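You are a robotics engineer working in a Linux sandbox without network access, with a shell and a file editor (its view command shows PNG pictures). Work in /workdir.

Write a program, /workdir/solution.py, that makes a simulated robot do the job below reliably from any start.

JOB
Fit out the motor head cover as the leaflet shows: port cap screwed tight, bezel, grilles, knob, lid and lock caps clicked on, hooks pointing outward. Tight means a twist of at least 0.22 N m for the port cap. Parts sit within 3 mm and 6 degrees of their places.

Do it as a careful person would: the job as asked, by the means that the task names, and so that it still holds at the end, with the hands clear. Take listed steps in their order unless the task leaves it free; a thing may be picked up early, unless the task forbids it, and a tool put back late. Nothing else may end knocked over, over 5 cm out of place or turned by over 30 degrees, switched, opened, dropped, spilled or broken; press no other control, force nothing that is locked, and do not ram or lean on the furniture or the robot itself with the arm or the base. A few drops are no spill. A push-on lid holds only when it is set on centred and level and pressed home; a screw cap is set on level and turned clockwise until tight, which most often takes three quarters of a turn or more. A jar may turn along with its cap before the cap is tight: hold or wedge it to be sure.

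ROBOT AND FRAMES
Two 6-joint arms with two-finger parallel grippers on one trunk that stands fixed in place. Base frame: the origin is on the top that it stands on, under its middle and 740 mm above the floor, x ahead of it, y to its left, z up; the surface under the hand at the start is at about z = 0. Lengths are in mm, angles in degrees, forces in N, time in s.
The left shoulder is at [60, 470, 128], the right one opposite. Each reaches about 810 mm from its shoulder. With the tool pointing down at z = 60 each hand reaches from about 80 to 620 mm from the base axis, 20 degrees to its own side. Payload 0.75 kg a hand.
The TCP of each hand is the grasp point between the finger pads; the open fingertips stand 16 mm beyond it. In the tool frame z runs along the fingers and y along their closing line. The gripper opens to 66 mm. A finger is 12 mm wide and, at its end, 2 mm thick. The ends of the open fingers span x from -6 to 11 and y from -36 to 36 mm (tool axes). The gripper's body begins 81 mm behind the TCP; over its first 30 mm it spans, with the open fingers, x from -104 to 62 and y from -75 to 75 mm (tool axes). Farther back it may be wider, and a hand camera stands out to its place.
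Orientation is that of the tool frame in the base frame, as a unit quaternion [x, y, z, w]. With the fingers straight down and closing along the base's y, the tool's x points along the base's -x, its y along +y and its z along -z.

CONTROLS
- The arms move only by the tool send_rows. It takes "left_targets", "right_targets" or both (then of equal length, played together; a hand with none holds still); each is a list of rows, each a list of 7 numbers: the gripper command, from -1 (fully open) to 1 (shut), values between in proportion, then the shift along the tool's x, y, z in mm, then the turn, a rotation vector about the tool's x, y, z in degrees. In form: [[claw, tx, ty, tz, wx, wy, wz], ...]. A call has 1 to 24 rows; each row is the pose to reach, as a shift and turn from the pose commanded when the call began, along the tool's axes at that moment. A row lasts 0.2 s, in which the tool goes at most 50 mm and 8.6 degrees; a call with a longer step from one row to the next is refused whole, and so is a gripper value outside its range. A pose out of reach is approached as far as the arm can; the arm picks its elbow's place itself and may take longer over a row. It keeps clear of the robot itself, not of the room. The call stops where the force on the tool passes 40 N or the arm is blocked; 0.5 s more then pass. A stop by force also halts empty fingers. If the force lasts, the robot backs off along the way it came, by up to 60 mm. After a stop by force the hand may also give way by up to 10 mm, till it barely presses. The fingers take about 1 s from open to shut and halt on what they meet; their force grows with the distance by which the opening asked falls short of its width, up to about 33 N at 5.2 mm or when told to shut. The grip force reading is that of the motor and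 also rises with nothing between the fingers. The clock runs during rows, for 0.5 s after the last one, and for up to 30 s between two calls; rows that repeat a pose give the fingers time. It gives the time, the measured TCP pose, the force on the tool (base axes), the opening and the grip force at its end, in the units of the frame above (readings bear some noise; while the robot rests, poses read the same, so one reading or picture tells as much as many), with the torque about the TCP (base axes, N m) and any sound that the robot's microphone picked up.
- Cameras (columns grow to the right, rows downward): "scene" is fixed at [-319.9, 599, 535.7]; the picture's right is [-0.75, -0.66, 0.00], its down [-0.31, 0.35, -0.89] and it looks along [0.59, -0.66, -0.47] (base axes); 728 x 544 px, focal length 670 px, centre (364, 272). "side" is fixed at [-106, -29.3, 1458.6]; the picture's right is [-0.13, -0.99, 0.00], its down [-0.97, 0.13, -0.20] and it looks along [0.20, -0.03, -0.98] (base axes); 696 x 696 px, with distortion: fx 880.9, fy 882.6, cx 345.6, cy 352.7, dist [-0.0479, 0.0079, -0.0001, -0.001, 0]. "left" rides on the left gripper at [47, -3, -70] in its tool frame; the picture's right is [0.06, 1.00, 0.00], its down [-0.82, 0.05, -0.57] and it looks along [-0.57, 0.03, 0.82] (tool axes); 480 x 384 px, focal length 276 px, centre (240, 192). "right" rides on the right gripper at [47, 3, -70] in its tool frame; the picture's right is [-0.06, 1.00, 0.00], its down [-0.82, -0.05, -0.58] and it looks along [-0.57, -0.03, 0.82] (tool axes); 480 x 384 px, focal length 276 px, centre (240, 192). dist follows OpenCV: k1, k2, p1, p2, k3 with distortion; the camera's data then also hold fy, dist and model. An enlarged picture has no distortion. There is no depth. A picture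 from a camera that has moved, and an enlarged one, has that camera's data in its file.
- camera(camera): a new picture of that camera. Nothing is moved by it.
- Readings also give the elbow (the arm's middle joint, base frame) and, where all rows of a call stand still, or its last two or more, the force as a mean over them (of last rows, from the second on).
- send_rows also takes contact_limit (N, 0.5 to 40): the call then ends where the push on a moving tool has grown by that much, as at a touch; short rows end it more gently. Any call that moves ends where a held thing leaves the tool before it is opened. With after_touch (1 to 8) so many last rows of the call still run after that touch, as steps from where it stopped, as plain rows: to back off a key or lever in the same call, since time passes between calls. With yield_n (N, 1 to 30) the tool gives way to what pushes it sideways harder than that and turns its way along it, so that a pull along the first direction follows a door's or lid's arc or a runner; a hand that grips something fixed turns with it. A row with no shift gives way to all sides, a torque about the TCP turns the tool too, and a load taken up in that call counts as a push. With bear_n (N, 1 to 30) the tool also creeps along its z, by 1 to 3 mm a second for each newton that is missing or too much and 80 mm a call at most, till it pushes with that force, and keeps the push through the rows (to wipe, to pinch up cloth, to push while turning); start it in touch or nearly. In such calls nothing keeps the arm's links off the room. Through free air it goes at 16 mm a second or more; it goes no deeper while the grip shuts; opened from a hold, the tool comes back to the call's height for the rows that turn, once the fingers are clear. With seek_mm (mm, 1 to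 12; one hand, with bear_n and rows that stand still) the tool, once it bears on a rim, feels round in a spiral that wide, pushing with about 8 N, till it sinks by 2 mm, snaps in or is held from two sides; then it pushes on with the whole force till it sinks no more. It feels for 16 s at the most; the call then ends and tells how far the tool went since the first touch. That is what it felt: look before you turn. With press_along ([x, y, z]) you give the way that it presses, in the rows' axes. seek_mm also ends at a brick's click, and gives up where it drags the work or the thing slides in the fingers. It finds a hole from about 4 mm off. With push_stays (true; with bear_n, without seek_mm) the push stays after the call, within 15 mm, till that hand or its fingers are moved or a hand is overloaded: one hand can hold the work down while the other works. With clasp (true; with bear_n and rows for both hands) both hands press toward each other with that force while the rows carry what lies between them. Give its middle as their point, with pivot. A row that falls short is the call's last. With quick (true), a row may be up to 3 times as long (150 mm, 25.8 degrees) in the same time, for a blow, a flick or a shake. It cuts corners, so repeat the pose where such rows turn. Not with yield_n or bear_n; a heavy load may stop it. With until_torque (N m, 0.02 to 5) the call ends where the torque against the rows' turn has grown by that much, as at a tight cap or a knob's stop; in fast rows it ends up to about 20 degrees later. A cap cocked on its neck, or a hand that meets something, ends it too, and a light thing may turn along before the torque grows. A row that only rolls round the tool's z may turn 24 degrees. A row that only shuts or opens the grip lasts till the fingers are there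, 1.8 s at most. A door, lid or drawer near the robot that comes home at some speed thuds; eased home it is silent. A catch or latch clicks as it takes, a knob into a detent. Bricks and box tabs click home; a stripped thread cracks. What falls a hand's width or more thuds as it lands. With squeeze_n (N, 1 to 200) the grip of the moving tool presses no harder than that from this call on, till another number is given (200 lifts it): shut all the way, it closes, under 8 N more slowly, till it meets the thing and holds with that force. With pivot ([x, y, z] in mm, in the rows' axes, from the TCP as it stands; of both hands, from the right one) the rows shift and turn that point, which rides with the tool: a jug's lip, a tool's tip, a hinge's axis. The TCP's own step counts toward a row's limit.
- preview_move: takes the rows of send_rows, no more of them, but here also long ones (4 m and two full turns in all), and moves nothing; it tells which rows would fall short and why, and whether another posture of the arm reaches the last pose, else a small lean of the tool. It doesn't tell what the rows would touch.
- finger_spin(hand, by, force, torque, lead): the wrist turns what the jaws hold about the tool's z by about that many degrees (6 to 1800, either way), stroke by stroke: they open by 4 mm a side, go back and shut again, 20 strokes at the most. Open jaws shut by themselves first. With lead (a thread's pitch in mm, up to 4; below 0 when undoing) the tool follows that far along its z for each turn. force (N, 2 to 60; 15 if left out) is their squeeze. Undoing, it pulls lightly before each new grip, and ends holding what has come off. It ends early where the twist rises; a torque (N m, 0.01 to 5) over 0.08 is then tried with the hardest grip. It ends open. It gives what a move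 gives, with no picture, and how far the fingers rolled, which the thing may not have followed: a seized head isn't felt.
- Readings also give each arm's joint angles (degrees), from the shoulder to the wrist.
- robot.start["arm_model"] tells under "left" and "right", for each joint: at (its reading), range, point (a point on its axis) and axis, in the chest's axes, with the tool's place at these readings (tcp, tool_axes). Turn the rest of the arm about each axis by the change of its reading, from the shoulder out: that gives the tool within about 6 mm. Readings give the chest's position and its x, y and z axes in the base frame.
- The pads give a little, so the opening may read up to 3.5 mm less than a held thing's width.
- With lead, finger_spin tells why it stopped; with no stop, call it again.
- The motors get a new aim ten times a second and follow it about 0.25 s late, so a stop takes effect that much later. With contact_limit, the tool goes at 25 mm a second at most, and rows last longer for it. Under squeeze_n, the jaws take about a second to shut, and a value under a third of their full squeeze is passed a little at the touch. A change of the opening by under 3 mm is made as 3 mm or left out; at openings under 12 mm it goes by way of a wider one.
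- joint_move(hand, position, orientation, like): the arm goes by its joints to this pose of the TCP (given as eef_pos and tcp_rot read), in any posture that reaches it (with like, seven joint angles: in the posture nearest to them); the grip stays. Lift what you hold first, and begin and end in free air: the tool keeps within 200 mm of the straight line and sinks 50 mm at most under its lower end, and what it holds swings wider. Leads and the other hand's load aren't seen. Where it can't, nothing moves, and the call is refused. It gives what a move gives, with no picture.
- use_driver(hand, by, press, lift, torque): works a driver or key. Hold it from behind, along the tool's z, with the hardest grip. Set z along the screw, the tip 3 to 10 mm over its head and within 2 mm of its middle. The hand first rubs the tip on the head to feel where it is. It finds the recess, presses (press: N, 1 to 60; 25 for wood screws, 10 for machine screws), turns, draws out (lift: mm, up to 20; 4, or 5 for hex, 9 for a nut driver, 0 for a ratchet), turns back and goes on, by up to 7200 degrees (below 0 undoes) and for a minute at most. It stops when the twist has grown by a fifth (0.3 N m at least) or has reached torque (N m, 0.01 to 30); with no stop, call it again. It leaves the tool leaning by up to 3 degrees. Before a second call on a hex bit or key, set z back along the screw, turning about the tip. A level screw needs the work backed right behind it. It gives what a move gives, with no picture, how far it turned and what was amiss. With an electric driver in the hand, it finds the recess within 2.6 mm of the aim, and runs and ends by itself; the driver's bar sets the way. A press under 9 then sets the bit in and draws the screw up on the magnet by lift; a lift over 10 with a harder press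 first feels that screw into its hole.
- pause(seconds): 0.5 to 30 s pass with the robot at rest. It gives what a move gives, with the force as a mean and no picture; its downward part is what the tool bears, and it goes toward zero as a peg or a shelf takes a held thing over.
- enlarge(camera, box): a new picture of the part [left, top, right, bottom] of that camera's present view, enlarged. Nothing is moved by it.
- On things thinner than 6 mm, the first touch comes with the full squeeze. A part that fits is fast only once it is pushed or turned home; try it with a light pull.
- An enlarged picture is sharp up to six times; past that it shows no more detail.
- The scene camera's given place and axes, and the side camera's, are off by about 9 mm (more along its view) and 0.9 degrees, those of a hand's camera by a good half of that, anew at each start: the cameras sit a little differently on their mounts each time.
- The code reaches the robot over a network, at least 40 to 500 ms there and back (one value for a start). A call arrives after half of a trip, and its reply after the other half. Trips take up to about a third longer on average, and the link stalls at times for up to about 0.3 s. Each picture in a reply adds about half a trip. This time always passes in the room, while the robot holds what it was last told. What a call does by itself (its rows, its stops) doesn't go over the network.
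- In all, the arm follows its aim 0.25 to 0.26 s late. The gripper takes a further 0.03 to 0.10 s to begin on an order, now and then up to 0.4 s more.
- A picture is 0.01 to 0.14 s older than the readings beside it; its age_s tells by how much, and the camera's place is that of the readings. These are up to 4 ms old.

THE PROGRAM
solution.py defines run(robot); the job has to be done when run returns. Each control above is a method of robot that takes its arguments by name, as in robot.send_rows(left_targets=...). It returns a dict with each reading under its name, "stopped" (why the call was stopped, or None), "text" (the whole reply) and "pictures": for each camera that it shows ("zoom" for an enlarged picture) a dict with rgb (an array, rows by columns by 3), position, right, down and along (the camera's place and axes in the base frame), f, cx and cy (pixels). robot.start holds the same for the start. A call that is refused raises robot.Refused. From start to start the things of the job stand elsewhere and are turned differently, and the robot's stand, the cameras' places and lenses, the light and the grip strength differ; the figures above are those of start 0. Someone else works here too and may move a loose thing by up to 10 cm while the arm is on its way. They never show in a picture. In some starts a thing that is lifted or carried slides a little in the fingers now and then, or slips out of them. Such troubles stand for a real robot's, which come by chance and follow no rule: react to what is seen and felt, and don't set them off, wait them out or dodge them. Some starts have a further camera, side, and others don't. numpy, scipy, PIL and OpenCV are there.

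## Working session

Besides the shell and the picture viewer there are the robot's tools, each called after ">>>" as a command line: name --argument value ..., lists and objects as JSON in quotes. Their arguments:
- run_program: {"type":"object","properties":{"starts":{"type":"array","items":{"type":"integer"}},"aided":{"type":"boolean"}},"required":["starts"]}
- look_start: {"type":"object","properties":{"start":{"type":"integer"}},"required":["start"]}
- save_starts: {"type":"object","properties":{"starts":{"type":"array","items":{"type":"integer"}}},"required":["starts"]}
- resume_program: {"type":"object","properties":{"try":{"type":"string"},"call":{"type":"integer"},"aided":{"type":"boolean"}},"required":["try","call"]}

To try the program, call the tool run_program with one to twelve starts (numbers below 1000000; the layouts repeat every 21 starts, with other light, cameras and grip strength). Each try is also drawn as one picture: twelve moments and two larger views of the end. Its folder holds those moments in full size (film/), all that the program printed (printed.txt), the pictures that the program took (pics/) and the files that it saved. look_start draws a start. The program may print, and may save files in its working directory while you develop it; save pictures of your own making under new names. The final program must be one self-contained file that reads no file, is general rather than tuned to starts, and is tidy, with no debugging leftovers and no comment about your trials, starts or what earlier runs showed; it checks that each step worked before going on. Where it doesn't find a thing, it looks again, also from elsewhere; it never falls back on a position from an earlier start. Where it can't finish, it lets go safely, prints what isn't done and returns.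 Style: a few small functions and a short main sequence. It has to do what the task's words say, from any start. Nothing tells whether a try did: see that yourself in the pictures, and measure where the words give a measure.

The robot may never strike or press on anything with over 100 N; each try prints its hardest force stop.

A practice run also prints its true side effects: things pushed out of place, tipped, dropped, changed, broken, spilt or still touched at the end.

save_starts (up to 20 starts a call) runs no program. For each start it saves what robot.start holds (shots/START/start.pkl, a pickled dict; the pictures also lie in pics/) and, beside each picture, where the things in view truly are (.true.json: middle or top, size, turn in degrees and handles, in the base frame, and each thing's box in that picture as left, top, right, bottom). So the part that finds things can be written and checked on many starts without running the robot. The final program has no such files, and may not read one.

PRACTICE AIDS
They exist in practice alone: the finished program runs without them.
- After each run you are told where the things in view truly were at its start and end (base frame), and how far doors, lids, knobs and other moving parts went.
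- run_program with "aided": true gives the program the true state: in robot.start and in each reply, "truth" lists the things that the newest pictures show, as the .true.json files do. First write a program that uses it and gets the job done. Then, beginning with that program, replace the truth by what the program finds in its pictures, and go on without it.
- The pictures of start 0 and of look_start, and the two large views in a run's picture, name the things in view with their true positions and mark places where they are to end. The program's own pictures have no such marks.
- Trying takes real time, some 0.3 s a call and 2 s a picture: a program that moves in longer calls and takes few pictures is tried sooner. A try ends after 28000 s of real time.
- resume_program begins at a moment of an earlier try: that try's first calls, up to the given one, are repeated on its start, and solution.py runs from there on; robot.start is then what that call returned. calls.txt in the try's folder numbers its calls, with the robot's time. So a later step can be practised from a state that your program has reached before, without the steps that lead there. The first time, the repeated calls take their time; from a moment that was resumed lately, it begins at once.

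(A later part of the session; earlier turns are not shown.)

```bash
cd /workdir && cat src/i_hold.py src/j_job.py
```

```text
# ---------------------------------------------------------------- taking and setting down

STEADY, SLIPPED = [.15, .15, .15, .15, .15, .15], [3, .5, 3, 1, 6, 1]
TIGHT = .22 + .2        # N m; the reading also holds the wrist's friction


def close_up(arm, thing):
    """A picture enlarged round a thing."""
    pixels = arm.view.project(apply(inv(arm.model.camera(arm.q)) @ thing.pose, thing.kind.shape.corners))
    half = arm.view.size / 2 * max(.4, ((np.ptp(pixels, axis=0) + 60) / arm.view.size).max())
    if half[0] > .42 * arm.view.size[0]:
        return arm.look()
    middle = ((pixels.min(0) + pixels.max(0)) / 2).clip(half, arm.view.size - half)
    return arm.look([*(middle - half), *(middle + half)])


def best_of(*fits):
    """The first of some fits, unless a later one is clearly better."""
    note('    fits', *['%.2f' % found.score for found in fits], to_vector(inv(fits[0].pose) @ fits[-1].pose))
    return functools.reduce(lambda best, other: other if other.score > 1.2 * best.score else best, fits)


def track_cover(arm, world):
    """Follows the cover, which has some play in its ring."""
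    picture = arm.look()
    held = [(arm.hold.thing.kind.shape, inv(picture.pose) @ arm.hold.pose, 2.)] if arm.hold else []
    found = fit([(picture, [picture.fingers, *held])], world, np.eye(4), doubt([1.5, 1.5, 0, 0, 0, .7]))
    note(f'   [{picture.n}] cover {found.score:.2f} n={found.count}', to_vector(found.pose)[[0, 1, 5]], to_vector(found.pose @ world.cover)[[0, 1, 5]])
    if found.score > .25 and found.count > 60:
        world.move_cover(found.pose)


class Hold:
    """A part between the fingers."""

    def __init__(self, arm, world, thing):
        self.arm, self.world, self.thing = arm, world, thing
        self.origin, self.grasp = thing.pose, inv(thing.pose) @ arm.tool

    @property
    def pose(self):
        return self.arm.tool @ inv(self.grasp)

    @property
    def foot(self):
        return inv(self.grasp)[:3, 3]

    def check(self, *slacks):
        """Looks how the part sits in the fingers."""
        self.thing.pose = self.pose
        picture = close_up(self.arm, self.thing)
        self.thing.pose = self.pose
        pinch = inv(self.pose) @ shift(*apply(self.arm.tool, TIP - [0, 0, 4])) @ turn('z', yaw_of(self.arm.tool @ DOWN))
        found = best_of(*(measure([picture], self.world, self.thing, slack, pinch) for slack in slacks))
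        note(f'   [{picture.n}] held', to_vector(inv(self.pose @ pinch) @ found.pose @ pinch))
        if found.score > .15:
            self.thing.pose, self.grasp = found.pose, inv(found.pose) @ self.arm.tool

    def carry(self, pose):
        self.arm.follow(route(self.arm, self.world, pose @ self.grasp, self.arm.opening, self.thing, self.grasp))

    def stir(self, pose, radius):
        """Rubs the part once round a small circle about a pose, so that it can drop into its guide."""
        angles = np.arange(10) * np.pi / 4 + np.arctan2(*(self.pose - pose)[1::-1, 3])
        twist = 15 * radius / max(self.thing.kind.radius, 25)
        poses = [shift(radius * np.cos(a), radius * np.sin(a)) @ pose @ turn('z', twist * np.sin(1.5 * a))
                 for a in angles]
        self.arm.bear([self.arm.steer(pose @ self.grasp, self.foot, self.arm.q) for pose in poses], 2, self.foot)

    def lower(self, goal, seat):
        """Lets the part down from above its guide, stirring it where it is held up; tells whether it got in."""
        arm, rim, radius = self.arm, shift(z=seat.rim) @ goal @ self.grasp, 0.
        arm.poise(rim, self.foot, 9)
        note('    poise', to_vector(inv(goal) @ self.pose) - [0, 0, seat.rim + 9, 0, 0, 0])
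        arm.sink(rim, self.foot, 3.5)
        for _ in range(30):
            height = self.pose[2, 3] - goal[2, 3]
            note(f'    stir {radius:.1f}', to_vector(inv(goal) @ self.pose))
            if height < seat.inside or arm.clicked:
                return True
            if radius > 4:
                break
            if radius:
                self.stir(shift(z=height) @ goal, radius)
            else:
                path = [arm.joints(shift(z=max(0, height - step)) @ goal @ self.grasp) for step in (0, 1.5, 3)]
                arm.bear(path, 1, self.foot)
            radius = 0. if self.pose[2, 3] - goal[2, 3] < height - 1.2 else radius + .9
        return False

    def release(self):
        self.arm.bear([self.arm.q] * 2)
        self.thing.pose = self.pose
        self.arm.grip(self.arm.opening + 9)
        self.arm.hold = None
        if tilt_of(self.arm.tool) < 134:
            self.arm.follow(self.arm.line(self.arm.tool, self.arm.tool @ shift(z=-40), 6))
        lift_clear(self.arm, self.world, self.thing.top - apply(self.arm.tool, TIP)[2] + 21)


def lift_clear(arm, world, height):
    """Raises the hand by a height, or by more where it needs that to open wide, and opens it."""
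    while height < 90 and world.hand_clearance(shift(z=height) @ arm.tool, 66) < 8:
        height += 10
    arm.follow(arm.line(arm.tool, shift(z=height) @ arm.tool, 6))
    arm.grip(66)


def confirm(world, thing, found):
    """Takes over a fit of a thing, or forgets the thing if it isn't there."""
    if found.score < np.clip(.65 * thing.score, .18, .4):
        world.forget(thing)
        raise Trouble(f'the {thing.kind.name} is not where it was')
    thing.pose = found.pose


def track(arm, world, thing):
    """Brings the pose of a loose thing up to date."""
    before, found = thing.pose, settle([arm.look()], world, thing)
    note(f'   [{arm.robot.n}] track {found.score:.2f}/{thing.score:.2f}', to_vector(inv(thing.pose) @ found.pose), 'z %.1f' % found.pose[2, 3])
    confirm(world, thing, found)
    if not alike(thing.kind, before, thing.pose, 7, 12):
        raise Trouble(f'the {thing.kind.name} has moved')


def take(world, way):
    arm, thing, kind = way.arm, way.thing, way.thing.kind
    clear, beyond = thing.top - apply(thing.pose @ way.grasp, TIP)[2] + 10, 0.
    arm.set_opening(66)
    arm.follow(route(arm, world, shift(z=clear + 30) @ thing.pose @ way.grasp, 66))
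    track(arm, world, thing)
    arm.set_opening(way.opening)
    arm.poise(thing.pose @ way.grasp, TIP, clear)
    found = measure([close_up(arm, thing)], world, thing, lying(1.5, 5 if kind.round else 2))
    note(f'   [{arm.robot.n}] near {found.score:.2f}', to_vector(inv(thing.pose) @ found.pose), 'z %.1f' % found.pose[2, 3])
    confirm(world, thing, found)
    for _ in range(3):
        above = arm.sink(thing.pose @ way.grasp, TIP, beyond)
        note('    down', apply(arm.tool, TIP) - apply(thing.pose @ way.grasp, TIP), to_vector(inv(arm.tool) @ thing.pose @ way.grasp)[3:])
        beyond += .7 * above
        if not 1.5 < above < 6:
            break
    if above > 4:
        raise Trouble(f'the fingers do not get down to the {kind.name}')
    arm.bear([arm.q])
    arm.grip(0)
    note('    opening', arm.opening, way.span)
    if abs(arm.opening + 1 - way.span) > 3:
        arm.grip(way.opening)
        raise Trouble(f'the {kind.name} does not sit in the fingers')
    arm.hold = Hold(arm, world, thing)
    arm.hold.check([.5, 1.5, .3, .3, .3, 2])
    return arm.hold


def set_down(hold, pose):
    hold.carry(shift(z=20) @ pose)
    hold.check(STEADY, SLIPPED)
    hold.arm.poise(pose @ hold.grasp, hold.foot, 10)
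    hold.arm.sink(pose @ hold.grasp, hold.foot, 3.5)
    hold.release()
    hold.thing.pose = shift(*hold.thing.pose[:2, 3] - pose[:2, 3]) @ pose


def insert(hold, seat, place):
    """Sets a held part into its guide, at a place given in the cover's frame."""
    arm, world = hold.arm, hold.world
    if seat.kind is CAP and alike(CAP, hold.pose, world.cover @ place, seat.inside - 2, 8):
        return
    hold.carry(shift(z=seat.rim + 14) @ world.cover @ place)
    arm.clicked = False
    for _ in range(4):
        hold.check(STEADY, SLIPPED)
        track_cover(arm, world)
        if hold.lower(world.cover @ place, seat):
            return
        arm.follow(arm.line(arm.tool, shift(z=seat.rim + 12) @ world.cover @ place @ hold.grasp, 5))
    raise Trouble(f'the {seat.kind.name} does not go in')


def press(arm, pose, point, forces):
    """Presses toward a pose, harder whenever nothing gives, till it clicks; gives how far above it the point ends."""
    for force in forces:
        height = np.inf
        while -2 < arm.above(pose, point) < height - 1 and not arm.clicked:
            height = arm.above(pose, point)
            try:
                arm.bear([arm.joints(shift(z=max(0, height - step)) @ pose) for step in (2, 4)], force, point)
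            except Trouble:
                return height
            note('    press', force, apply(arm.tool, point) - apply(pose, point), arm.reply[arm.hand + '_ft_force'])
    return arm.above(pose, point)


def press_on_top(arm, world, thing, goal, forces):
    """Presses a part with the ends of both fingers, one of them on its high side if it leans."""
    kind, ways = thing.kind, []
    opening = 38 if kind.wall else max(kind.width - 19, 4)
    for heading, lean in itertools.product(range(0, 360, 15) if kind.round else (-90, 90), range(0, 41, 5)):
        corner = np.array([7 if lean else 1.5, 0, TIP[2]])
        tool = goal @ pointing([0, 0, kind.height], heading, lean) @ shift(*TIP - corner)
        cost = awkwardness(arm, tool) + lean ** 2 / 40 + 200 * abs(thing.pose[:2, 2] @ tool[:2, 0])
        if cost < np.inf:
            ways.append((cost + 3 * max(0., 4 - world.hand_clearance(tool, opening, thing)) ** 2, tool, corner))
    if not ways:
        raise Trouble(f'the top of the {kind.name} is out of reach')
    _, tool, corner = min(ways, key=lambda way: way[0])
    top = shift(z=max(0., thing.top - goal[2, 3] - kind.height)) @ tool
    arm.set_opening(opening)
    arm.follow(route(arm, world, shift(z=18) @ top, 66))
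    arm.poise(top, corner, 8)
    arm.sink(top, corner, 3)
    note('    touch', apply(arm.tool, corner) - apply(tool, corner), arm.opening, 'lean %.0f' % (180 - tilt_of(tool)), thing.pose[:2, 2] @ tool[:2, :2])
    height = press(arm, tool, corner, forces)
    arm.bear([arm.q] * 2)
    lift_clear(arm, world, 25)
    return height


def screw_on(hold, goal):
    """Turns the held cap clockwise, stroke by stroke, till it stands and the twist is well over what is asked."""
    arm = hold.arm
    heading, lean = yaw_of(hold.grasp @ DOWN), 180 - tilt_of(hold.grasp)
    grasps = {angle: shift(z=3) @ goal @ CAP.grasp(heading + angle, lean) for angle in range(110, -111, -5)}
    costs = {angle: awkwardness(arm, tool) + 99 * (hold.world.hand_clearance(tool, 60, hold.thing) < 2)
             for angle, tool in grasps.items()}
    beyond = [angle for angle, cost in costs.items() if cost > costs[0] + 12]
    first = min((angle for angle in beyond if angle > 20), default=115)
    last = max((angle for angle in beyond if angle < -20), default=-115)
    stroke = [shift(z=hold.pose[2, 3] - goal[2, 3]) @ goal @ turn('z', angle) @ hold.grasp
              for angle in range(0, last, -5)]
    for _ in range(1100 // (first - last - 10)):
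        for k in range(1, len(stroke), 4):
            arm.follow([arm.joints(tool) for tool in stroke[k:k + 4]], 3, hold.foot)
            note('    turn', k, to_vector(inv(stroke[k:k + 4][-1]) @ arm.tool), arm.reply[arm.hand + '_moment'], arm.reply[arm.hand + '_ft_force'])
            if arm.reply[arm.hand + '_moment'][2] > TIGHT:
                return
        stroke = [grasps[angle] for angle in range(first - 5, last, -5)]
        arm.bear([arm.q])
        arm.grip(60)
        arm.follow([arm.joints(shift(z=3) @ tool) for tool in stroke[::-1]])
        arm.sink(stroke[0], TIP)
        arm.grip(0)
    raise Trouble('the port cap does not get tight')


# ---------------------------------------------------------------- the job

def bring(arms, world, seat):
    """Takes a part for a seat, by way of other places if that is easier; gives the hold and its place on the cover."""
    goal = shift(z=seat.inside) @ world.cover @ seat.pose
    for detours in range(6)[::-1]:
        things = search(arms, world, seat.kind)
        way = min([Plan(), *(plan(arms, world, thing, thing.pose, goal) for thing in things)], key=lambda way: way.cost)
        relays = [righting(arms, world, thing) if tilt_of(thing.pose) > 45
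                  else relay(arms, world, thing, goal, min(way.cost - 20, 150))
                  for thing in things if way.cost > 40 and detours]
        first = min([way, *(other for other in relays if other.arm)], key=lambda way: way.cost)
        if not first.arm:
            for thing in things:    # the next try takes a symmetric part the other way round
                thing.pose = thing.pose @ turn('z', seat.kind.period)
            raise Trouble(f'no {seat.kind.name} can be ' + ('reached' if things else 'found'))
        note('==', seat.kind.name, first.arm.hand, 'lean %.0f open %.0f cost %.0f' % (180 - tilt_of(first.grasp), first.opening, way.cost), 'RELAY %.0f' % first.cost if first is not way else '', int(time.time() - T0))
        park(arms, world, but=first.arm)
        first.arm.mishaps += [first.arm.joints(pose @ first.grasp) for pose in (first.thing.pose, first.goal)]
        hold = take(world, first)
        if first is way:
            return hold, seat.pose @ inv(goal) @ way.goal
        set_down(hold, first.goal)


def inspect(arm, world, thing, goal):
    """Looks where a part that has been let go is; gives its pose relative to its goal."""
    picture = close_up(arm, thing)
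    found = best_of(measure([picture], world, thing, [1, 1, 1, .7, .7, 6 if thing.kind.round else 1], guess=goal),
                    measure([picture], world, thing, [2, 2, 4, 5, 5, 6]))
    note(f'   [{picture.n}] SEAT', thing.kind.name, arm.clicked, to_vector(inv(goal) @ found.pose))
    thing.score = 0.
    confirm(world, thing, found)
    return inv(goal) @ found.pose


def fit_part(arms, world, seat):
    hold, place = bring(arms, world, seat)
    insert(hold, seat, place)
    arm, thing, goal, felt = hold.arm, hold.thing, world.cover @ place, np.inf
    try:
        if seat.kind is CAP:
            screw_on(hold, goal)
        elif seat.kind is not SEAL:
            felt = press(arm, goal @ hold.grasp, hold.foot, (6, 12, 17) if seat.snaps else (3,))
    finally:
        hold.release()
    for presses in range(6 if seat.kind is SEAL else 3)[::-1]:
        if seat.kind in (SEAL, CAP):
            track_cover(arm, world)
        goal = world.cover @ place
        off = inspect(arm, world, thing, goal)
        centred, level, low = norm(off[:2, 3]) < 4, tilt_of(off) < 4.5, off[2, 3] < (4 if felt < 1.5 else 2)
        if centred and level and low and (arm.clicked or not seat.snaps):
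            thing.pose, thing.fitted = goal @ turn('z', yaw_of(off) * seat.kind.round), seat
            return
        if not (presses and centred) or seat.kind is CAP or off[2, 3] > seat.inside + 1.5 or tilt_of(off) > 15:
            raise Trouble(f'the {seat.kind.name} is not seated')
        hard = seat.snaps or seat.kind is SEAL and level and off[2, 3] < 12
        felt = press_on_top(arm, world, thing, goal, (8, 15, 20, 24, 27, 30) if hard else (2, 8, 14))


def review(arms, world):
    """Looks the cover over from both sides; a part that has left its seat counts as missing again."""
    pictures = []
    for arm, x in itertools.product(arms[::-1], (-50, 40)):
        tip = np.array([x, 90 * arm.side, 145])
        park(arms, world, but=arm)
        arm.follow(route(arm, world, pointing(tip, arm.bearing(tip), 25), 66))
        pictures.append(arm.look())
    for thing in [thing for thing in world.things if thing.fitted]:
        scores = [measure([picture], world, thing, lying(1.5, 2)).score for picture in pictures
                  if view_of(picture, world, thing) > .3]
        note('   review', thing.kind.name, np.array(scores))
        if max(scores, default=1) < .18:
            world.forget(thing)


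def empty_seats(world):
    return [seat for seat in SEATS if all(thing.fitted is not seat for thing in world.things)]


def put_aside(hold):
    """Stands a held part at the nearest free place, or else puts it back."""
    arm, world, here = hold.arm, hold.world, hold.pose[:3, 3]
    spots = free_spots(world, hold.thing, lambda place: norm(place - here) + 3 * place[2], lambda place: UPRIGHT)
    set_down(hold, next((spot for spot in spots if awkwardness(arm, spot @ hold.grasp) < 25
                         and world.hand_clearance(spot @ hold.grasp, 66, hold.thing) > 5), hold.origin))


def recover(arm, world):
    """Sets down what the hand still holds, and gets it clear."""
    hold = arm.hold
    if hold and arm.opening > 2:
        put_aside(hold)
    elif hold:
        arm.hold, hold.thing.pose = None, hold.pose
        world.forget(hold.thing)
        lift_clear(arm, world, 60)
    if world.hand_clearance(arm.tool, 66) < 15:
        lift_clear(arm, world, 25)


def persist(arms, world, step, *arguments):
    """Tries a step again after each trouble, eight times at the most."""
    for arm in arms:
        arm.mishaps.clear()
    for left in range(8)[::-1]:
        try:
            for arm in arms:
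                recover(arm, world)
            return step(arms, world, *arguments)
        except Trouble as trouble:
            note('TROUBLE', str(trouble)[:200])
            if not left:
                raise


def run(robot):
    arms, world = [Arm(robot, 'left'), Arm(robot, 'right')], World()
    note(DATA.update(world=world, arms=arms) or '')
    try:
        survey(arms, world)
        for kind in PARTS:
            persist(arms, world, search, kind)
        note('found', len(world.things), dump('models', {a.hand: a.model.__dict__ for a in arms}) or '')
        for _ in range(3):
            for seat in empty_seats(world):
                persist(arms, world, fit_part, seat)
            persist(arms, world, review)
            if not empty_seats(world):
                break
    except Trouble as trouble:
        print('Stopped:', trouble)
    try:
        persist(arms, world, park)
    except Trouble as trouble:
        print('The hands could not be parked:', trouble)
    missing = ', '.join(seat.kind.name for seat in empty_seats(world))
    print('Not fitted: ' + missing if missing else 'All parts are fitted.')
```

```bash
cd /workdir && cat src/d_arm.py src/e_world.py
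```

```text
# ---------------------------------------------------------------- the arms

DOWN = np.diag([-1., 1., -1., 1.])
TIP = np.array([3.85, 0., 16.])                         # between the fingers' ends, in the tool's frame
AXES = 2, 1, 1, 2, 1, 2
LIMITS = np.array([[-165, -95, 22, -150, 12, -168], [165, 66, 170, 150, 122, 168]])
STIFFNESS = np.array([2000, 3800, 3800, 800, 1300, 450])  # N mm for each degree that a joint is off its aim
PLAY = np.array([.36, .15, .45, .12, .05, .25])         # how far friction keeps a joint behind its aim
DRAG = np.array([0, .5, 0, 0, 0, 0])                    # and how much farther for each degree that it sags
WEIGHTS = np.array([[0, 0, 0], [1030, 0, 3200], [0, 0, 2080], [0, 0, 0], [0, 0, 0], [-100, 0, 450]])  # N mm a link
MOUNTS = {'left': to_pose([47.38, -2.8, -70.3, -28.07, -26.46, 83.61]),
          'right': to_pose([47.38, 2.8, -70.3, -26.89, -28.53, 90.23])}


class Trouble(Exception):
    """Something did not go as planned."""


def links(q):
    """The frames of the joints in the shoulder's frame; the last is the tool's."""
    return list(itertools.accumulate((
        turn('z', q[0]), turn('y', q[1]), shift(60, 0, 300) @ turn('y', q[2]), turn('z', q[3]),
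        shift(z=300) @ turn('y', q[4]), turn('z', q[5]) @ shift(z=199.75)), np.matmul))


def solve_joints(tool, stretch=1.):
    """The joint angles, elbow up, for a pose in the shoulder's frame; as near as may be where it is too far."""
    wrist, upper, crook = apply(tool, [0, 0, -199.75]), np.hypot(300, 60), np.arctan2(60, 300)
    bend = np.arccos(np.clip((wrist @ wrist - upper ** 2 - 300 ** 2) / (600 * upper), -1, stretch))
    pitch = np.arctan2(np.hypot(*wrist[:2]), wrist[2]) - np.arctan2(300 * np.sin(bend), upper + 300 * np.cos(bend))
    q = np.degrees([np.arctan2(wrist[1], wrist[0]), pitch - crook, bend + crook])
    rest = turn('y', -q[1] - q[2]) @ turn('z', -q[0]) @ tool
    spins = np.degrees([np.arctan2(rest[1, 2], rest[0, 2]), np.arctan2(rest[2, 1], -rest[2, 0])])
    return np.array([*q, spins[0], tilt_of(rest), spins[1]])


def give(q, lift=0., point=TIP):
    """How far the joints yield to their weight and to a force that lifts a point of the tool."""
    frames = np.array(links(q))
    weights = np.cumsum((frames[:, :3, :3] @ WEIGHTS[:, :, None])[::-1, :, 0], 0)[::-1]
    torques = np.cross(weights, [0, 0, -1]) + np.cross(apply(frames[-1], point) - frames[:, :3, 3], [0, 0, lift])
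    return (torques * frames[range(6), :3, AXES]).sum(1) / STIFFNESS


def pointing(tip, heading, lean=0., roll=0.):
    """The tool's pose with the fingers' ends at tip, its camera looking toward the heading, the wrist leaning back."""
    return shift(*tip) @ turn('z', heading) @ turn('y', -lean) @ turn('x', roll) @ DOWN @ shift(*-TIP)


class Arm:
    def __init__(self, robot, hand):
        self.robot, self.hand, self.side = robot, hand, 1 if hand == 'left' else -1
        self.shoulder, self.signs = shift(60, 470 * self.side, 128), np.where(np.equal(AXES, 2), -self.side, 1)
        self.model = Calibration(self.shoulder, MOUNTS[hand])
        self.claw, self.clicked, self.hold, self.mishaps = -1., False, None, []
        self.view, self.white = Picture(robot.start['pictures'][hand]), np.full(3, 200.)
        self.bias = robot.start[hand + '_eef_pos'] - (self.view.pose @ inv(MOUNTS[hand]))[:3, 3]
        self.read(robot.start)
        self.aim, self.adrift = self.q, True    # adrift: the commanded pose is known only roughly

    def call(self, control, **arguments):
        try:
            return getattr(self.robot, control)(**arguments)
        except self.robot.Refused as refusal:
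            raise Trouble(str(refusal)) from refusal

    def read(self, reply):
        """Takes in the readings; the tool's place refines the joints' angles, which are given more coarsely."""
        q = np.delete(reply[self.hand + '_joint angles'], 2) * self.signs
        frames = self.shoulder @ np.array(links(q))
        slopes = np.radians(np.cross(frames[range(6), :3, AXES], frames[-1, :3, 3] - frames[:, :3, 3]))
        self.q = q + np.linalg.pinv(slopes.T) @ (reply[self.hand + '_eef_pos'] - self.bias - frames[-1, :3, 3])
        self.opening, self.reply = reply[self.hand + '_opening'], reply
        for sound in re.findall('snap|click|pop', str(reply.get('heard'))):
            self.clicked = sound != 'pop'

    @property
    def tool(self):
        return self.model.tool(self.q)

    def joints(self, pose):
        return solve_joints(inv(self.model.base) @ pose, .965) - self.model.offsets

    def reaches(self, pose):
        q = self.joints(pose)
        return (q > LIMITS[0]).all() and (q < LIMITS[1]).all() and q[2] + self.model.offsets[2] > 27

    def bearing(self, point):
        way = point[:2] - self.model.base[:2, 3]
        return np.degrees(np.arctan2(way[1], way[0]))

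    def sighting(self, spot, distance, heading, lean, roll=0.):
        """The tool's pose with a spot well in the camera's view; the heading counts from the way the arm reaches."""
        tool = pointing([0, 0, 0], self.bearing(spot) + heading, lean, roll)
        return shift(*spot - apply(tool @ self.model.mount, [0, -.15 * distance, distance])) @ tool

    def reset(self, q):
        """Moves by the joints, after which the commanded pose is known exactly."""
        pose = self.shoulder @ links(q)[-1]
        self.read(self.call('joint_move', hand=self.hand, position=(pose[:3, 3] + self.bias).tolist(),
                            orientation=Rotation.from_matrix(pose[:3, :3]).as_quat().tolist(),
                            like=np.insert(q * self.signs, 2, 0).tolist()))
        self.aim, self.adrift = q, False

    def send(self, aims, **options):
        """Plays joint aims, one a row, with rows put between those that lie too far apart."""
        steps, aims = [], np.clip(aims, LIMITS[0] - 3, LIMITS[1] + 3)
        for before, after in zip([self.aim, *aims], aims):
            step = to_vector(inv(links(before)[-1]) @ links(after)[-1])
            count = int(max(norm(step[:3]) / 44, norm(step[3:]) / 7.6)) + 1
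            steps += list(np.linspace(before, after, count + 1)[1:])
        for first in range(0, len(steps), 24):
            batch, back = steps[first:first + 24], inv(links(self.aim)[-1])
            rows = [[self.claw, *to_vector(back @ links(q)[-1]).round(4).tolist()] for q in batch]
            self.read(self.call('send_rows', **{self.hand + '_targets': rows}, **options))
            reason = self.reply['stopped'] or ('a move fell short' if 'out of reach' in self.reply['text'] else None)
            self.aim, self.adrift = (self.q, True) if reason else (batch[-1], self.adrift)
            if self.adrift:
                with contextlib.suppress(Trouble):
                    self.reset(self.aim_for(self.q) if reason else self.aim)
            if reason:
                raise Trouble(reason)

    def line(self, start, end, step=12.):
        """The joints along a straight line."""
        way = to_vector(inv(start) @ end)
        count = int(max(norm(way[:3]) / step, norm(way[3:]) / 5)) + 1
        return [self.joints(start @ to_pose(way * (k + 1) / count)) for k in range(count)]

    def swing(self, start, end):
        """The joints along an even turn of all of them, eased at both ends."""
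        first, last = self.joints(start), self.joints(end)
        poses = [links(q)[-1] for q in np.linspace(first, last, 6)]
        steps = np.array([to_vector(inv(a) @ b) for a, b in zip(poses, poses[1:])])
        count = int(5 * max(norm(steps[:, :3], axis=1).max() / 40, norm(steps[:, 3:], axis=1).max() / 7)) + 2
        pace = np.r_[.5, np.ones(count - 2), .5]
        return list(first + np.outer(np.cumsum(pace) / pace.sum(), last - first))

    def follow(self, path, force=0., point=TIP):
        """Makes the joints follow a path in spite of their weight and friction."""
        self.send([self.aim_for(q, q - before, force, point) for before, q in zip([self.q, *path], path)])

    def steer(self, pose, point, q):
        """Joints that put a point of the tool where a pose has it, while waist and elbow, which stick, stay as in q."""
        q, free = q.copy(), [1, 3, 4, 5]
        for _ in range(3):
            frames = self.model.base @ np.array(links(q + self.model.offsets))
            axes, spot = frames[range(6), :3, AXES], apply(frames[-1], point)
            slopes = np.c_[np.radians(np.cross(axes, spot - frames[:, :3, 3])), axes[:, 2]]
            q[free] += np.linalg.solve(slopes[free].T, np.r_[apply(pose, point) - spot, yaw_of(pose @ inv(frames[-1]))])
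        return q

    def poise(self, pose, point, height):
        """Stops at a height over a pose, with waist and elbow already where that pose needs them."""
        q = self.steer(shift(z=height) @ pose, point, self.joints(pose))
        self.bear([*np.linspace(self.q, q, 5)[1:], q])

    def bear(self, path, force=0., point=TIP):
        """Takes short steps away from where the joints stand; with no step and no force the arm goes slack."""
        self.send([self.aim_for(q, q - self.q, force, point) for q in path])

    def sink(self, pose, point, beyond=0.):
        """Comes down exactly from poise to a pose, or beyond it; gives how far above it the point ends."""
        heights = [*np.arange(self.above(pose, point) - 1.5, -beyond, -2), -beyond, -beyond]
        self.bear([self.steer(shift(z=height) @ pose, point, self.q) for height in heights])
        return self.above(pose, point)

    def above(self, pose, point):
        return apply(self.tool, point)[2] - apply(pose, point)[2]

    def aim_for(self, q, move=0., force=0., point=TIP):
        """The aim that gets the joints to these angles on a move, a point of the tool bearing down with a force."""
        sag, bend = give(q + self.model.offsets), give(q + self.model.offsets, force, point)
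        return q - bend + (PLAY + DRAG * np.abs(sag)) * np.tanh((move + sag - bend) / .1)

    def set_opening(self, opening):
        self.claw = float(np.clip(1 - opening / 33, -1, 1))

    def grip(self, opening, **options):
        self.set_opening(opening)
        self.send([self.aim], **options)

    def look(self, window=None):
        if window is None:
            reply = self.call('camera', camera=self.hand)
        else:
            reply = self.call('enlarge', camera=self.hand, box=[int(edge) for edge in window])
        picture = Picture(next(iter(reply['pictures'].values())))
        picture.q = self.q = solve_joints(inv(self.shoulder) @ picture.pose @ inv(MOUNTS[self.hand]))
        picture.pose, picture.opening = self.model.camera(self.q), round(self.opening, 1)
        picture.fingers, picture.white = (fingers(picture.opening), inv(self.model.mount), 1.), self.white
        return picture


class Calibration:
    """Where an arm's tool and camera truly are: the shoulder's pose, the joints' offsets and the camera's mount."""

    def __init__(self, base, mount, mount_doubt=np.zeros((6, 6))):
        self.first, self.sights, self.values, self.spread = (base, mount, mount_doubt), [], np.zeros(17), np.eye(17)
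        self.base, self.offsets, self.mount = self.unpack(self.values)

    def unpack(self, values):
        base, mount, mount_doubt = self.first
        return (base @ to_pose(values[:6] * [25, 25, 3, .6, .6, 6]), np.r_[0, 2.5 * values[6:11]],
                mount @ to_pose(mount_doubt @ values[11:]))

    def tool(self, q):
        return self.base @ links(q + self.offsets)[-1]

    def camera(self, q, values=None):
        base, offsets, mount = self.unpack(self.values if values is None else values)
        return base @ links(q + offsets)[-1] @ mount

    def slopes(self, q):
        """How the world seems to move, seen from a posture, with each value."""
        camera, nearby = self.camera(q), self.values + np.eye(17) * 1e-3
        return np.array([to_vector(camera @ inv(self.camera(q, values))) for values in nearby]).T * 1e3

    def doubt(self, q):
        slopes = self.slopes(q)
        return np.linalg.cholesky(slopes @ self.spread @ slopes.T + np.diag([.5, .5, .5, .03, .03, .03]))

    def learn(self, picture, found):
        """Takes in a fit of the cover."""
        floor = doubt([.15] * 3 + [.07] * 3, self.tool(picture.q))
        whiten = np.linalg.inv(np.linalg.cholesky(found.spread + floor @ floor.T))
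        self.sights.append((picture.q, inv(picture.pose) @ found.pose, whiten))
        for _ in range(3 if len(self.sights) < 6 else 1):
            information, push = np.eye(17), -self.values
            for q, seen, whiten in self.sights:
                gap, slopes = whiten @ to_vector(self.camera(q) @ seen), whiten @ self.slopes(q)
                weight = 1 if len(self.sights) < 10 else 1 / max(1, norm(gap) / 4)
                information, push = information + weight * slopes.T @ slopes, push + weight * gap @ slopes
            self.spread = np.linalg.inv(information)
            self.values = self.values + self.spread @ push
        self.base, self.offsets, self.mount = self.unpack(self.values)


# ---------------------------------------------------------------- moving among things

@dataclass(eq=False)
class Thing:
    kind: Kind
    pose: np.ndarray
    fitted: object = None   # the seat that it is in
    score: float = 0.       # how well it matched when it was found

    @property
    def middle(self):
        return apply(self.pose, [0, 0, self.kind.height / 2])

    @property
    def top(self):
        return apply(self.pose, self.kind.shape.corners)[:, 2].max()


@functools.lru_cache
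def hand_balls(opening):
    """The hand as balls (x, y, z, radius) in the tool's frame."""
    balls = [(0, y, -108, 28) for y in range(-50, 51, 25)] + [(0, 0, -150, 38), (0, 0, -200, 38)]
    balls += [(-100, 0, -85, 6), (-78, 0, -108, 30), (-45, 0, -108, 28), (35, 0, -110, 28), (50, 0, -84, 18)]
    for z in (16, 11, 5, -2, -10, -20, -30, -45, -60, -75):
        x0, x1, y0, y1 = (np.interp(z, (-47, -30, 16), edge) for edge in
                          ((-25, -17.1, -1.2), (31, 18.7, 8.9), (5.5, 4.2, 0), (24, 19.5, 2)))
        balls += [(x, side * (y + opening / 2), z, 0)
                  for x in np.linspace(x0, x1, 4) for y in (y0, y1) for side in (1, -1)]
    return np.array(balls, float)


class World:
    """What is known of the things on the bench."""

    def __init__(self):
        self.things, self.cover = [], np.eye(4)
        self.missed, self.falls = set(), {}     # the kinds that have gone missing, and where one may have fallen
        self.fixtures = {'cover': (COVER_BODY, np.eye(4)), 'leaflet': (UNSEEN_LEAFLET, np.eye(4))}

    def bodies(self, but=None):
        return [*self.fixtures.values(), (COVER, self.cover),
                *((thing.kind.shape, thing.pose) for thing in self.things if thing is not but)]

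    def loose(self, kind):
        return [thing for thing in self.things if thing.kind is kind and not thing.fitted]

    def missing(self, kind):
        return sum(thing.kind is kind for thing in self.things) < PARTS.count(kind)

    def forget(self, thing):
        """A standing thing that is missed for the first time has likely been moved; any other may have fallen."""
        self.things.remove(thing)
        x, y, _ = thing.middle
        if thing.kind in self.missed or thing.pose[2, 3] > 5:
            self.falls[thing.kind] = np.array([x, y, 12 + DECK * (np.hypot(x, y) < 140)])
        self.missed.add(thing.kind)

    def clearance(self, points, radii=0., but=None):
        return min((shape.distance(apply(inv(pose), points), 70.) - radii).min() for shape, pose in self.bodies(but))

    def hand_clearance(self, tool, opening, but=None):
        balls = hand_balls(round(opening))
        points, radii = apply(tool, balls[:, :3]), balls[:, 3]
        return min(self.clearance(points, radii, but), 6 + 2 * (points[:, 2] - 1.2 * radii).min())

    def outline(self, eye, spacing):
        """The outline of the cover with what is fitted to it, as of one shape."""
        bodies = [(COVER, self.cover), *((thing.kind.shape, thing.pose) for thing in self.things if thing.fitted)]
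        outlines = [(pose, *shape.outline(apply(inv(pose), eye), spacing)) for shape, pose in bodies]
        points, along, widths = map(np.concatenate, zip(*((apply(pose, points), along @ pose[:3, :3].T, widths)
                                                          for pose, points, along, widths in outlines)))
        seen = ~np.any([shape.hides(apply(inv(pose), points), apply(inv(pose), eye)) for shape, pose in bodies], 0)
        return points[seen], along[seen], widths[seen]

    def move_cover(self, motion):
        self.cover = motion @ self.cover
        for thing in self.things:
            if thing.fitted:
                thing.pose = motion @ thing.pose


def raised(pose, height):
    return shift(z=max(0., height - apply(pose, TIP)[2])) @ pose


def route(arm, world, goal, opening, load=None, grasp=None, margin=12.):
    """The lowest path, straight up, across and straight down, on which the hand and its load keep clear."""
    start, best = arm.tool, (-np.inf, [])
    for height in range(int(min(apply(start, TIP)[2], apply(goal, TIP)[2])), 330, 15):
        first, last = raised(start, height), raised(goal, height)
        across, room = arm.swing(first, last), np.inf
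        for q in np.linspace(arm.joints(first), across[-1], 2 * len(across) + 1):
            tool = arm.model.tool(q)
            room = min(room, world.hand_clearance(tool, opening, load), apply(tool, TIP)[2])
            if load:
                points = apply(tool @ inv(grasp), load.kind.shape.corners)
                room = min(room, world.clearance(points, 0, load), points[:, 2].min())
            if room < min(best[0], margin):
                break
        if room > best[0] + 1 or room >= margin:
            best = room, arm.line(start, first, 20)[:-1] + [arm.joints(first)] + across + arm.line(last, goal, 20)
        if room >= margin:
            break
    return best[1]
```

```bash
cd /workdir && cat src/b_models.py; cat dev/t22.py; cat dev/t25.py; cat dev/sh2.py
```

```text
# ---------------------------------------------------------------- the hand, the cover and the parts

def peg(radius, z0, z1, bevel, **where):
    return lathe((radius, z0), (radius, z1 - bevel), (radius - bevel, z1), **where)


def fluted(radius, height, bevel, depth):
    """A chamfered cap with 24 ribs."""
    shape = Shape().solid(peg(radius - depth / 2, 0, height, bevel))
    shape.detail, shape.solids = Shape(), Shape().solid(peg(radius - depth - .1, 0, height, bevel)).solids
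    rings = [circle(r, z, n=48) - circle(depth, 0, n=48) * (np.arange(48) % 2)[:, None]
             for r, z in ((radius, 0), (radius, height - bevel), (radius - bevel, height))]
    outward, across = (np.cross(np.roll(rings[0], -k, 0) - rings[0], Shape.UP)[::k] for k in (1, 2))
    slope = outward + Shape.UP * norm(outward[0])
    for ring, faces in zip(rings, ((outward, -Shape.UP), (slope, slope), (Shape.UP, Shape.UP))):
        shape.detail.add_edges(ring, np.roll(ring, -1, 0), *faces)
    shape.detail.add_edges(rings[0][::2], rings[1][::2], across, np.roll(across, 1, 0), 1.)
    return shape


@functools.lru_cache
def fingers(opening):
    tip, root, carriage = rect(10.1, .55, 16, 3.85, .28), rect(35.8, 15.3, -30, .8, 11.85), rect(56, 18.5, -47, 3, 14.8)
    shape = Shape()
    for side in (1, -1):
        shape.solid((np.vstack([tip, root]) + [0, opening / 2, 0]) * [1, side, 1])
        shape.solid((np.vstack([root, carriage, carriage - [0, 0, 12]]) + [0, opening / 2, 0]) * [1, side, 1], False)
    shape.edges = shape.edges[(shape.edges[:, [2, 5]] > 0).any(1)]
    shape.edges[:, 12] = 1
    return shape


def cover_shape():
    shape = Shape().line(circle(134.3, DECK - .5, n=96))
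    sockets = [(30.8, 22.8, 9, ROW, 63), (30.8, 22.8, 9, ROW, 35), (30.8, 28.8, 9, ROW, -17), (38.8, 38.8, 9, ROW, -55)]
    for side in (1, -1):
        sockets += [(42.55, 58.5, 10, 52, 62 * side), (25.1, 17.4, 16, 0, 117 * side)]
        shape.solid(lathe((5, DECK), (5, DECK + 17.2), y=80 * side), False)
        shape.solid(lathe((5, DECK + 17.2), (3.8, DECK + 18.7), y=80 * side))
    for dx, dy, height, x, y in sockets:
        shape.solid(box(dx + 2, dy + 2, DECK, DECK + height - .9, 0, x, y), False)
        shape.hole(rect(dx - 2, dy - 2, DECK + height, x, y), height + 1, False)
        shape.line(rect(dx, dy, DECK + height - .8, x, y), 2.)
    for radius, wall, height, x, y in (7.43, 2., 9, ROW, 11), (15.4, 2.5, 20, 100, 0):
        shape.solid(lathe((radius + wall / 2, DECK), (radius + wall / 2, DECK + height - .9), x=x, y=y, n=16), False)
        shape.line(circle(radius, DECK + height - .65, x, y), wall)
    return shape


def switch_shape():
    shape = Shape().solid(box(28, 20, 0, 22, 1.2))
    for side in (1, -1):
        shape.solid(apply(shift(4.6 * side, 0, 26.4) @ turn('y', -7.5 * side), box(11.6, 15.1, -6, 0, 1.2)))
    return shape


def outlet_shape():
    shape = Shape().solid(box(36, 36, 0, 17, 1.2)).solid(peg(16, 17, 30, 1.2))
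    return shape.line(circle(2.45, 30, 0, 9.5, 12)).line(circle(2.45, 30, 0, -9.5, 12))


def grille_shape():
    shape = Shape().solid(box(49.8, 65.7, 0, 23.9)).hollow(rect(45.4, 61.4, 0))
    for x, width in ((-21.4, 2.6), (-10.88, 3.3), (0, 3.3), (10.88, 3.3), (21.4, 2.6)):
        shape.line(rect(width, 61.5, 24.2, x))
    return shape


def bezel_shape():
    shape = Shape().solid(box(50.4, 162.4, 0, 21)).hollow(rect(46, 158, 0))
    for rim in (rect(29, 21, 21, 0, 63), rect(29, 21, 21, 0, 35), circle(6.5, 21, 0, 11, 20),
                circle(5.8, 21, 0, -17, 20), circle(16.7, 21, 0, -55)):
        shape.hole(rim, 25).line(rim - 2 * Shape.UP)
    return shape


def handle_shape():
    shape = Shape().solid(box(24, 132, 42.3, 60, 3.9))
    for side in (1, -1):
        shape.solid(box(20, 14, 2, 46, 1.5, 0, 58.6 * side))
        shape.solid(box(24, 28, 0, 8, .3, 0, 79 * side)).hole(circle(5.2, 8, 0, 80 * side, 20), 12)
    return shape


@dataclass(eq=False)
class Kind:
    name: str
    shape: Shape
    grip: float         # the height at which the fingers' ends take it
    period: float       # the turn after which it looks the same; 0 for a smooth round part
    paint: int          # its telling colour
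    share: float        # how much of it is seen in that colour, at the least
    wall: float = 0.    # the thickness of the wall by which a soft ring is taken
    stem: tuple = ()    # the thickness, y and z of a stem by which it is taken when it lies on its side

    def __post_init__(self):
        corners = self.shape.corners
        (self.width, self.depth, _), self.height = np.ptp(corners, axis=0), corners[:, 2].max()
        self.radius, self.round = norm(corners[:, :2], axis=1).max(), self.period < 90
        self.spans = dict.fromkeys(range(0, 360, 15) if self.round else (90, 270), self.wall or self.width)
        if self.stem or self.depth < 57 and not self.round:
            self.spans.update(dict.fromkeys((0, 180), self.stem[0] if self.stem else self.depth))

    def grasp(self, heading, lean):
        """The tool's pose in the part's frame."""
        if self.stem and heading % 180 == 0:
            return pointing((0, *self.stem[1:]), heading, lean)
        sine, aside = np.sin(np.radians(lean)), (self.width - self.wall) / 2 * (self.wall > 0)
        return turn('z', heading) @ pointing((4 * sine ** 3, aside, self.grip + 5 * abs(sine)), 0, lean)

    def resting(self, attitude):
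        """The part's pose when it is turned so, its middle over the origin and its lowest corner at z = 0."""
        pose = attitude @ shift(z=-self.height / 2)
        return shift(z=-apply(pose, self.shape.corners)[:, 2].min()) @ pose


PLAIN, DARK, RED, YELLOW, GREEN, BLUE = range(6)
DECK, ROW = 56., -72.
COVER = cover_shape()
COVER_BODY = Shape().solid(lathe((152, 0), (150, 20), (140, DECK - 4), (135, DECK))).solid(lathe((165, 0), (163, 4)))
POLE = Shape().solid(lathe((56, 0), (56, 45), (38, 110), n=16))
POLE.solid(np.vstack([circle(26, 110), circle(60, 700, -140)]))
ARM_BASE = Shape().solid(lathe((104, 0), (104, 20), n=16)).solid(lathe((70, 0), (70, 80), (50, 160), n=16))
ARM_BASE.solid(box(130, 110, 0, 45, 0, -135))
LEAFLET = Shape().solid(np.vstack([rect(192, 425, 0, 96), rect(10, 425, 266, 146)]))
UNSEEN_LEAFLET = Shape().solid(np.vstack([rect(200, 700, 0, 270), rect(50, 700, 290, 330)]))
SEAL = Kind('seal', Shape().solid(lathe((23, .6), (23, 8.4))).hole(circle(17.35, 8.4), 12), 4.3, 0, RED, .35, 5.6)
CAP = Kind('port cap', fluted(22, 22, 1.5, 1).hollow(circle(16.5, 0)), 9, 15, PLAIN, .85)
FILTER = Kind('filter', Shape().solid(box(39.2, 55.3, 0, 20)).line(rect(33.6, 49.5, 20)), 11.5, 180, GREEN, .12)
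GRILLE = Kind('grille', grille_shape(), 12, 180, PLAIN, .3)
RED_SWITCH = Kind('red switch', switch_shape(), 11, 180, RED, .2)
GREEN_SWITCH = Kind('green switch', switch_shape(), 11, 180, GREEN, .2)
LENS = Kind('lens', Shape().solid(lathe((5.93, 0), (5.93, 21.2), (3.57, 24.2))), 12, 0, YELLOW, .5)
CONTROLLER = Kind('controller', Shape().solid(box(28, 26, 0, 17, 1.2)).solid(peg(5, 17, 22, .8, n=20))
                  .solid(peg(3, 22, 32, .8, n=20)), 9.5, 180, BLUE, .6)
OUTLET = Kind('outlet', outlet_shape(), 9.5, 180, PLAIN, .8)
BEZEL = Kind('bezel', bezel_shape(), 11, 360, RED, .6)
KNOB = Kind('knob', fluted(13, 16, 1.5, .83).hollow(circle(3.3, 0)), 7, 15, DARK, .6)
LID = Kind('lid', Shape().solid(peg(19.5, 0, 14, 1.6)).hollow(circle(16.5, 0)), 6, 0, BLUE, .8)
HANDLE = Kind('handle', handle_shape(), 49, 180, RED, .6, stem=(14, 58.6, 15))
LOCK = Kind('lock cap', Shape().solid(peg(9.93, 0, 18.1, 1.5)).hollow(circle(5.3, 0)), 9, 0, GREEN, .8)
HOOK = Kind('hook', Shape().solid(box(22, 14, 0, 42, 1.2)).solid(box(21.9, 22.5, 35, 41.95, 1.9, 0, -15)),
            28, 360, YELLOW, .7, stem=(14, 0, 8))
PARTS = (BEZEL, HANDLE, SEAL, RED_SWITCH, FILTER, FILTER, LOCK, LOCK, GREEN_SWITCH, HOOK, HOOK, LENS, LID,
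         CONTROLLER, GRILLE, GRILLE, KNOB, CAP, OUTLET)     # the most striking ones first
from lib import *
def restore(R,n):
    R=R.replace('_','_start'); M=load(f'/workdir/runs/{R}/models.pkl'); p=pic(R,n); w=World(); arms=[Arm(Fake(int(R[9:])%21),h) for h in('left','right')]
    for a in arms:
        a.model.__dict__.update(M[a.hand]); b=a.model.base; st=shift(*b[:2,3])@turn('z',yaw_of(b)); w.fixtures[a.hand]=ARM_BASE,st; w.fixtures['pole']=POLE,st@shift(*-a.shoulder[:2,3])
    w.things=[Thing(KN[k],T,f) for k,T,f in p.things]; S=pics(R,'survey')
    for q in S: q.white=bench_colour([x for x in S if x.hand==q.hand][2])
    w.fixtures['leaflet']=LEAFLET,find_leaflet([[q for q in S if q.hand==h][-1] for h in('left','right')]); w.pictures=S
    return arms,w,p
if __name__=='__main__':
  for R,k,tag in('015_5',11,'hand outlet'),('015_3',4,'seat filter'):
    n=pics(R.replace('_','_start'),tag)[-1].n; arms,w,p=restore(R,n); st=SEATS[k]
    for th in w.things:
        if th.kind is st.kind:
            for a in arms: print(R,th.pose[:3,3],a.hand,[(l,len(holds(a,w,th,th.pose,l,[22,15,9])),len(holds(a,w,th,st.pose,l,[8]))) for l in(0,10,20,30,40)])
from t22 import *
# survey regression: found poses against the poses measured just before each first grasp
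for a in sys.argv[1:]:
    R=a.replace('_','_start'); F=[(f,load(f)) for f in sorted(glob.glob(f'/workdir/runs/{R}/p0*.pkl'))]; F=[(f,d) for f,d in F if d['tag']!='survey']
    arms,w,p=restore(a,int(F[0][0][-8:-4])); old=list(w.things); w.things=[]; t0=time.time(); take_stock(w,w.pictures[:0]+[q for h in('left','right') for q in [x for x in w.pictures if x.hand==h][-10:]])
    TR=[(KN[k],T) for i,(f,d) in enumerate(F) if d['tag'].startswith('pick') and F[i+1][1]['tag'].startswith(('hand','down')) for k,T,_ in d['things'] if 'pick '+k==d['tag'] and norm((T-d['pose'])[:3,3])<115]
    out=[]
    for k,T in TR:
        e=[min(norm((t.pose-T)[:2,3]) for t in ths if t.kind is k) for ths in(old,w.things)]
        if max(e)>4 and e[0]<30: out.append('%s %.0f>%.0f'%(k.name,*e))
    print(a,len(w.things),' '.join('%s%.0f'%(t.kind.name[:2],100*t.score) for t in w.things if t.score<.42 or t.kind in(HANDLE,BEZEL)),out,'%.0fs'%(time.time()-t0),flush=True)
import sys,glob,cv2,numpy as np
# sh2.py 024_60:from:to ...  pictures of a clean run between two call numbers
ims=[]
for a in sys.argv[1:]:
    R,*r=a.split(':'); d='/workdir/runs/'+R.replace('_','_start')
    N=[int(l.split()[0]) for l in open(d+'/calls.txt') if l.split() and l.split()[-1] in('camera','enlarge')]
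    F=sorted(glob.glob(d+'/pics/*.png'),key=lambda f:int(f.split('/')[-1].split('_')[0]))[-len(N):]
    for n,f in zip(N,F):
        if int(r[0])<=n<=int(r[1]):
            im=cv2.resize(cv2.imread(f),(320,256),interpolation=cv2.INTER_AREA); cv2.putText(im,f'{R} {n}',(4,18),0,.6,(0,255,255),2); ims.append(im)
while len(ims)%5: ims.append(0*ims[0])
cv2.imwrite('/workdir/pics/m.png',np.vstack([np.hstack(ims[i:i+5]) for i in range(0,len(ims),5)]))
```

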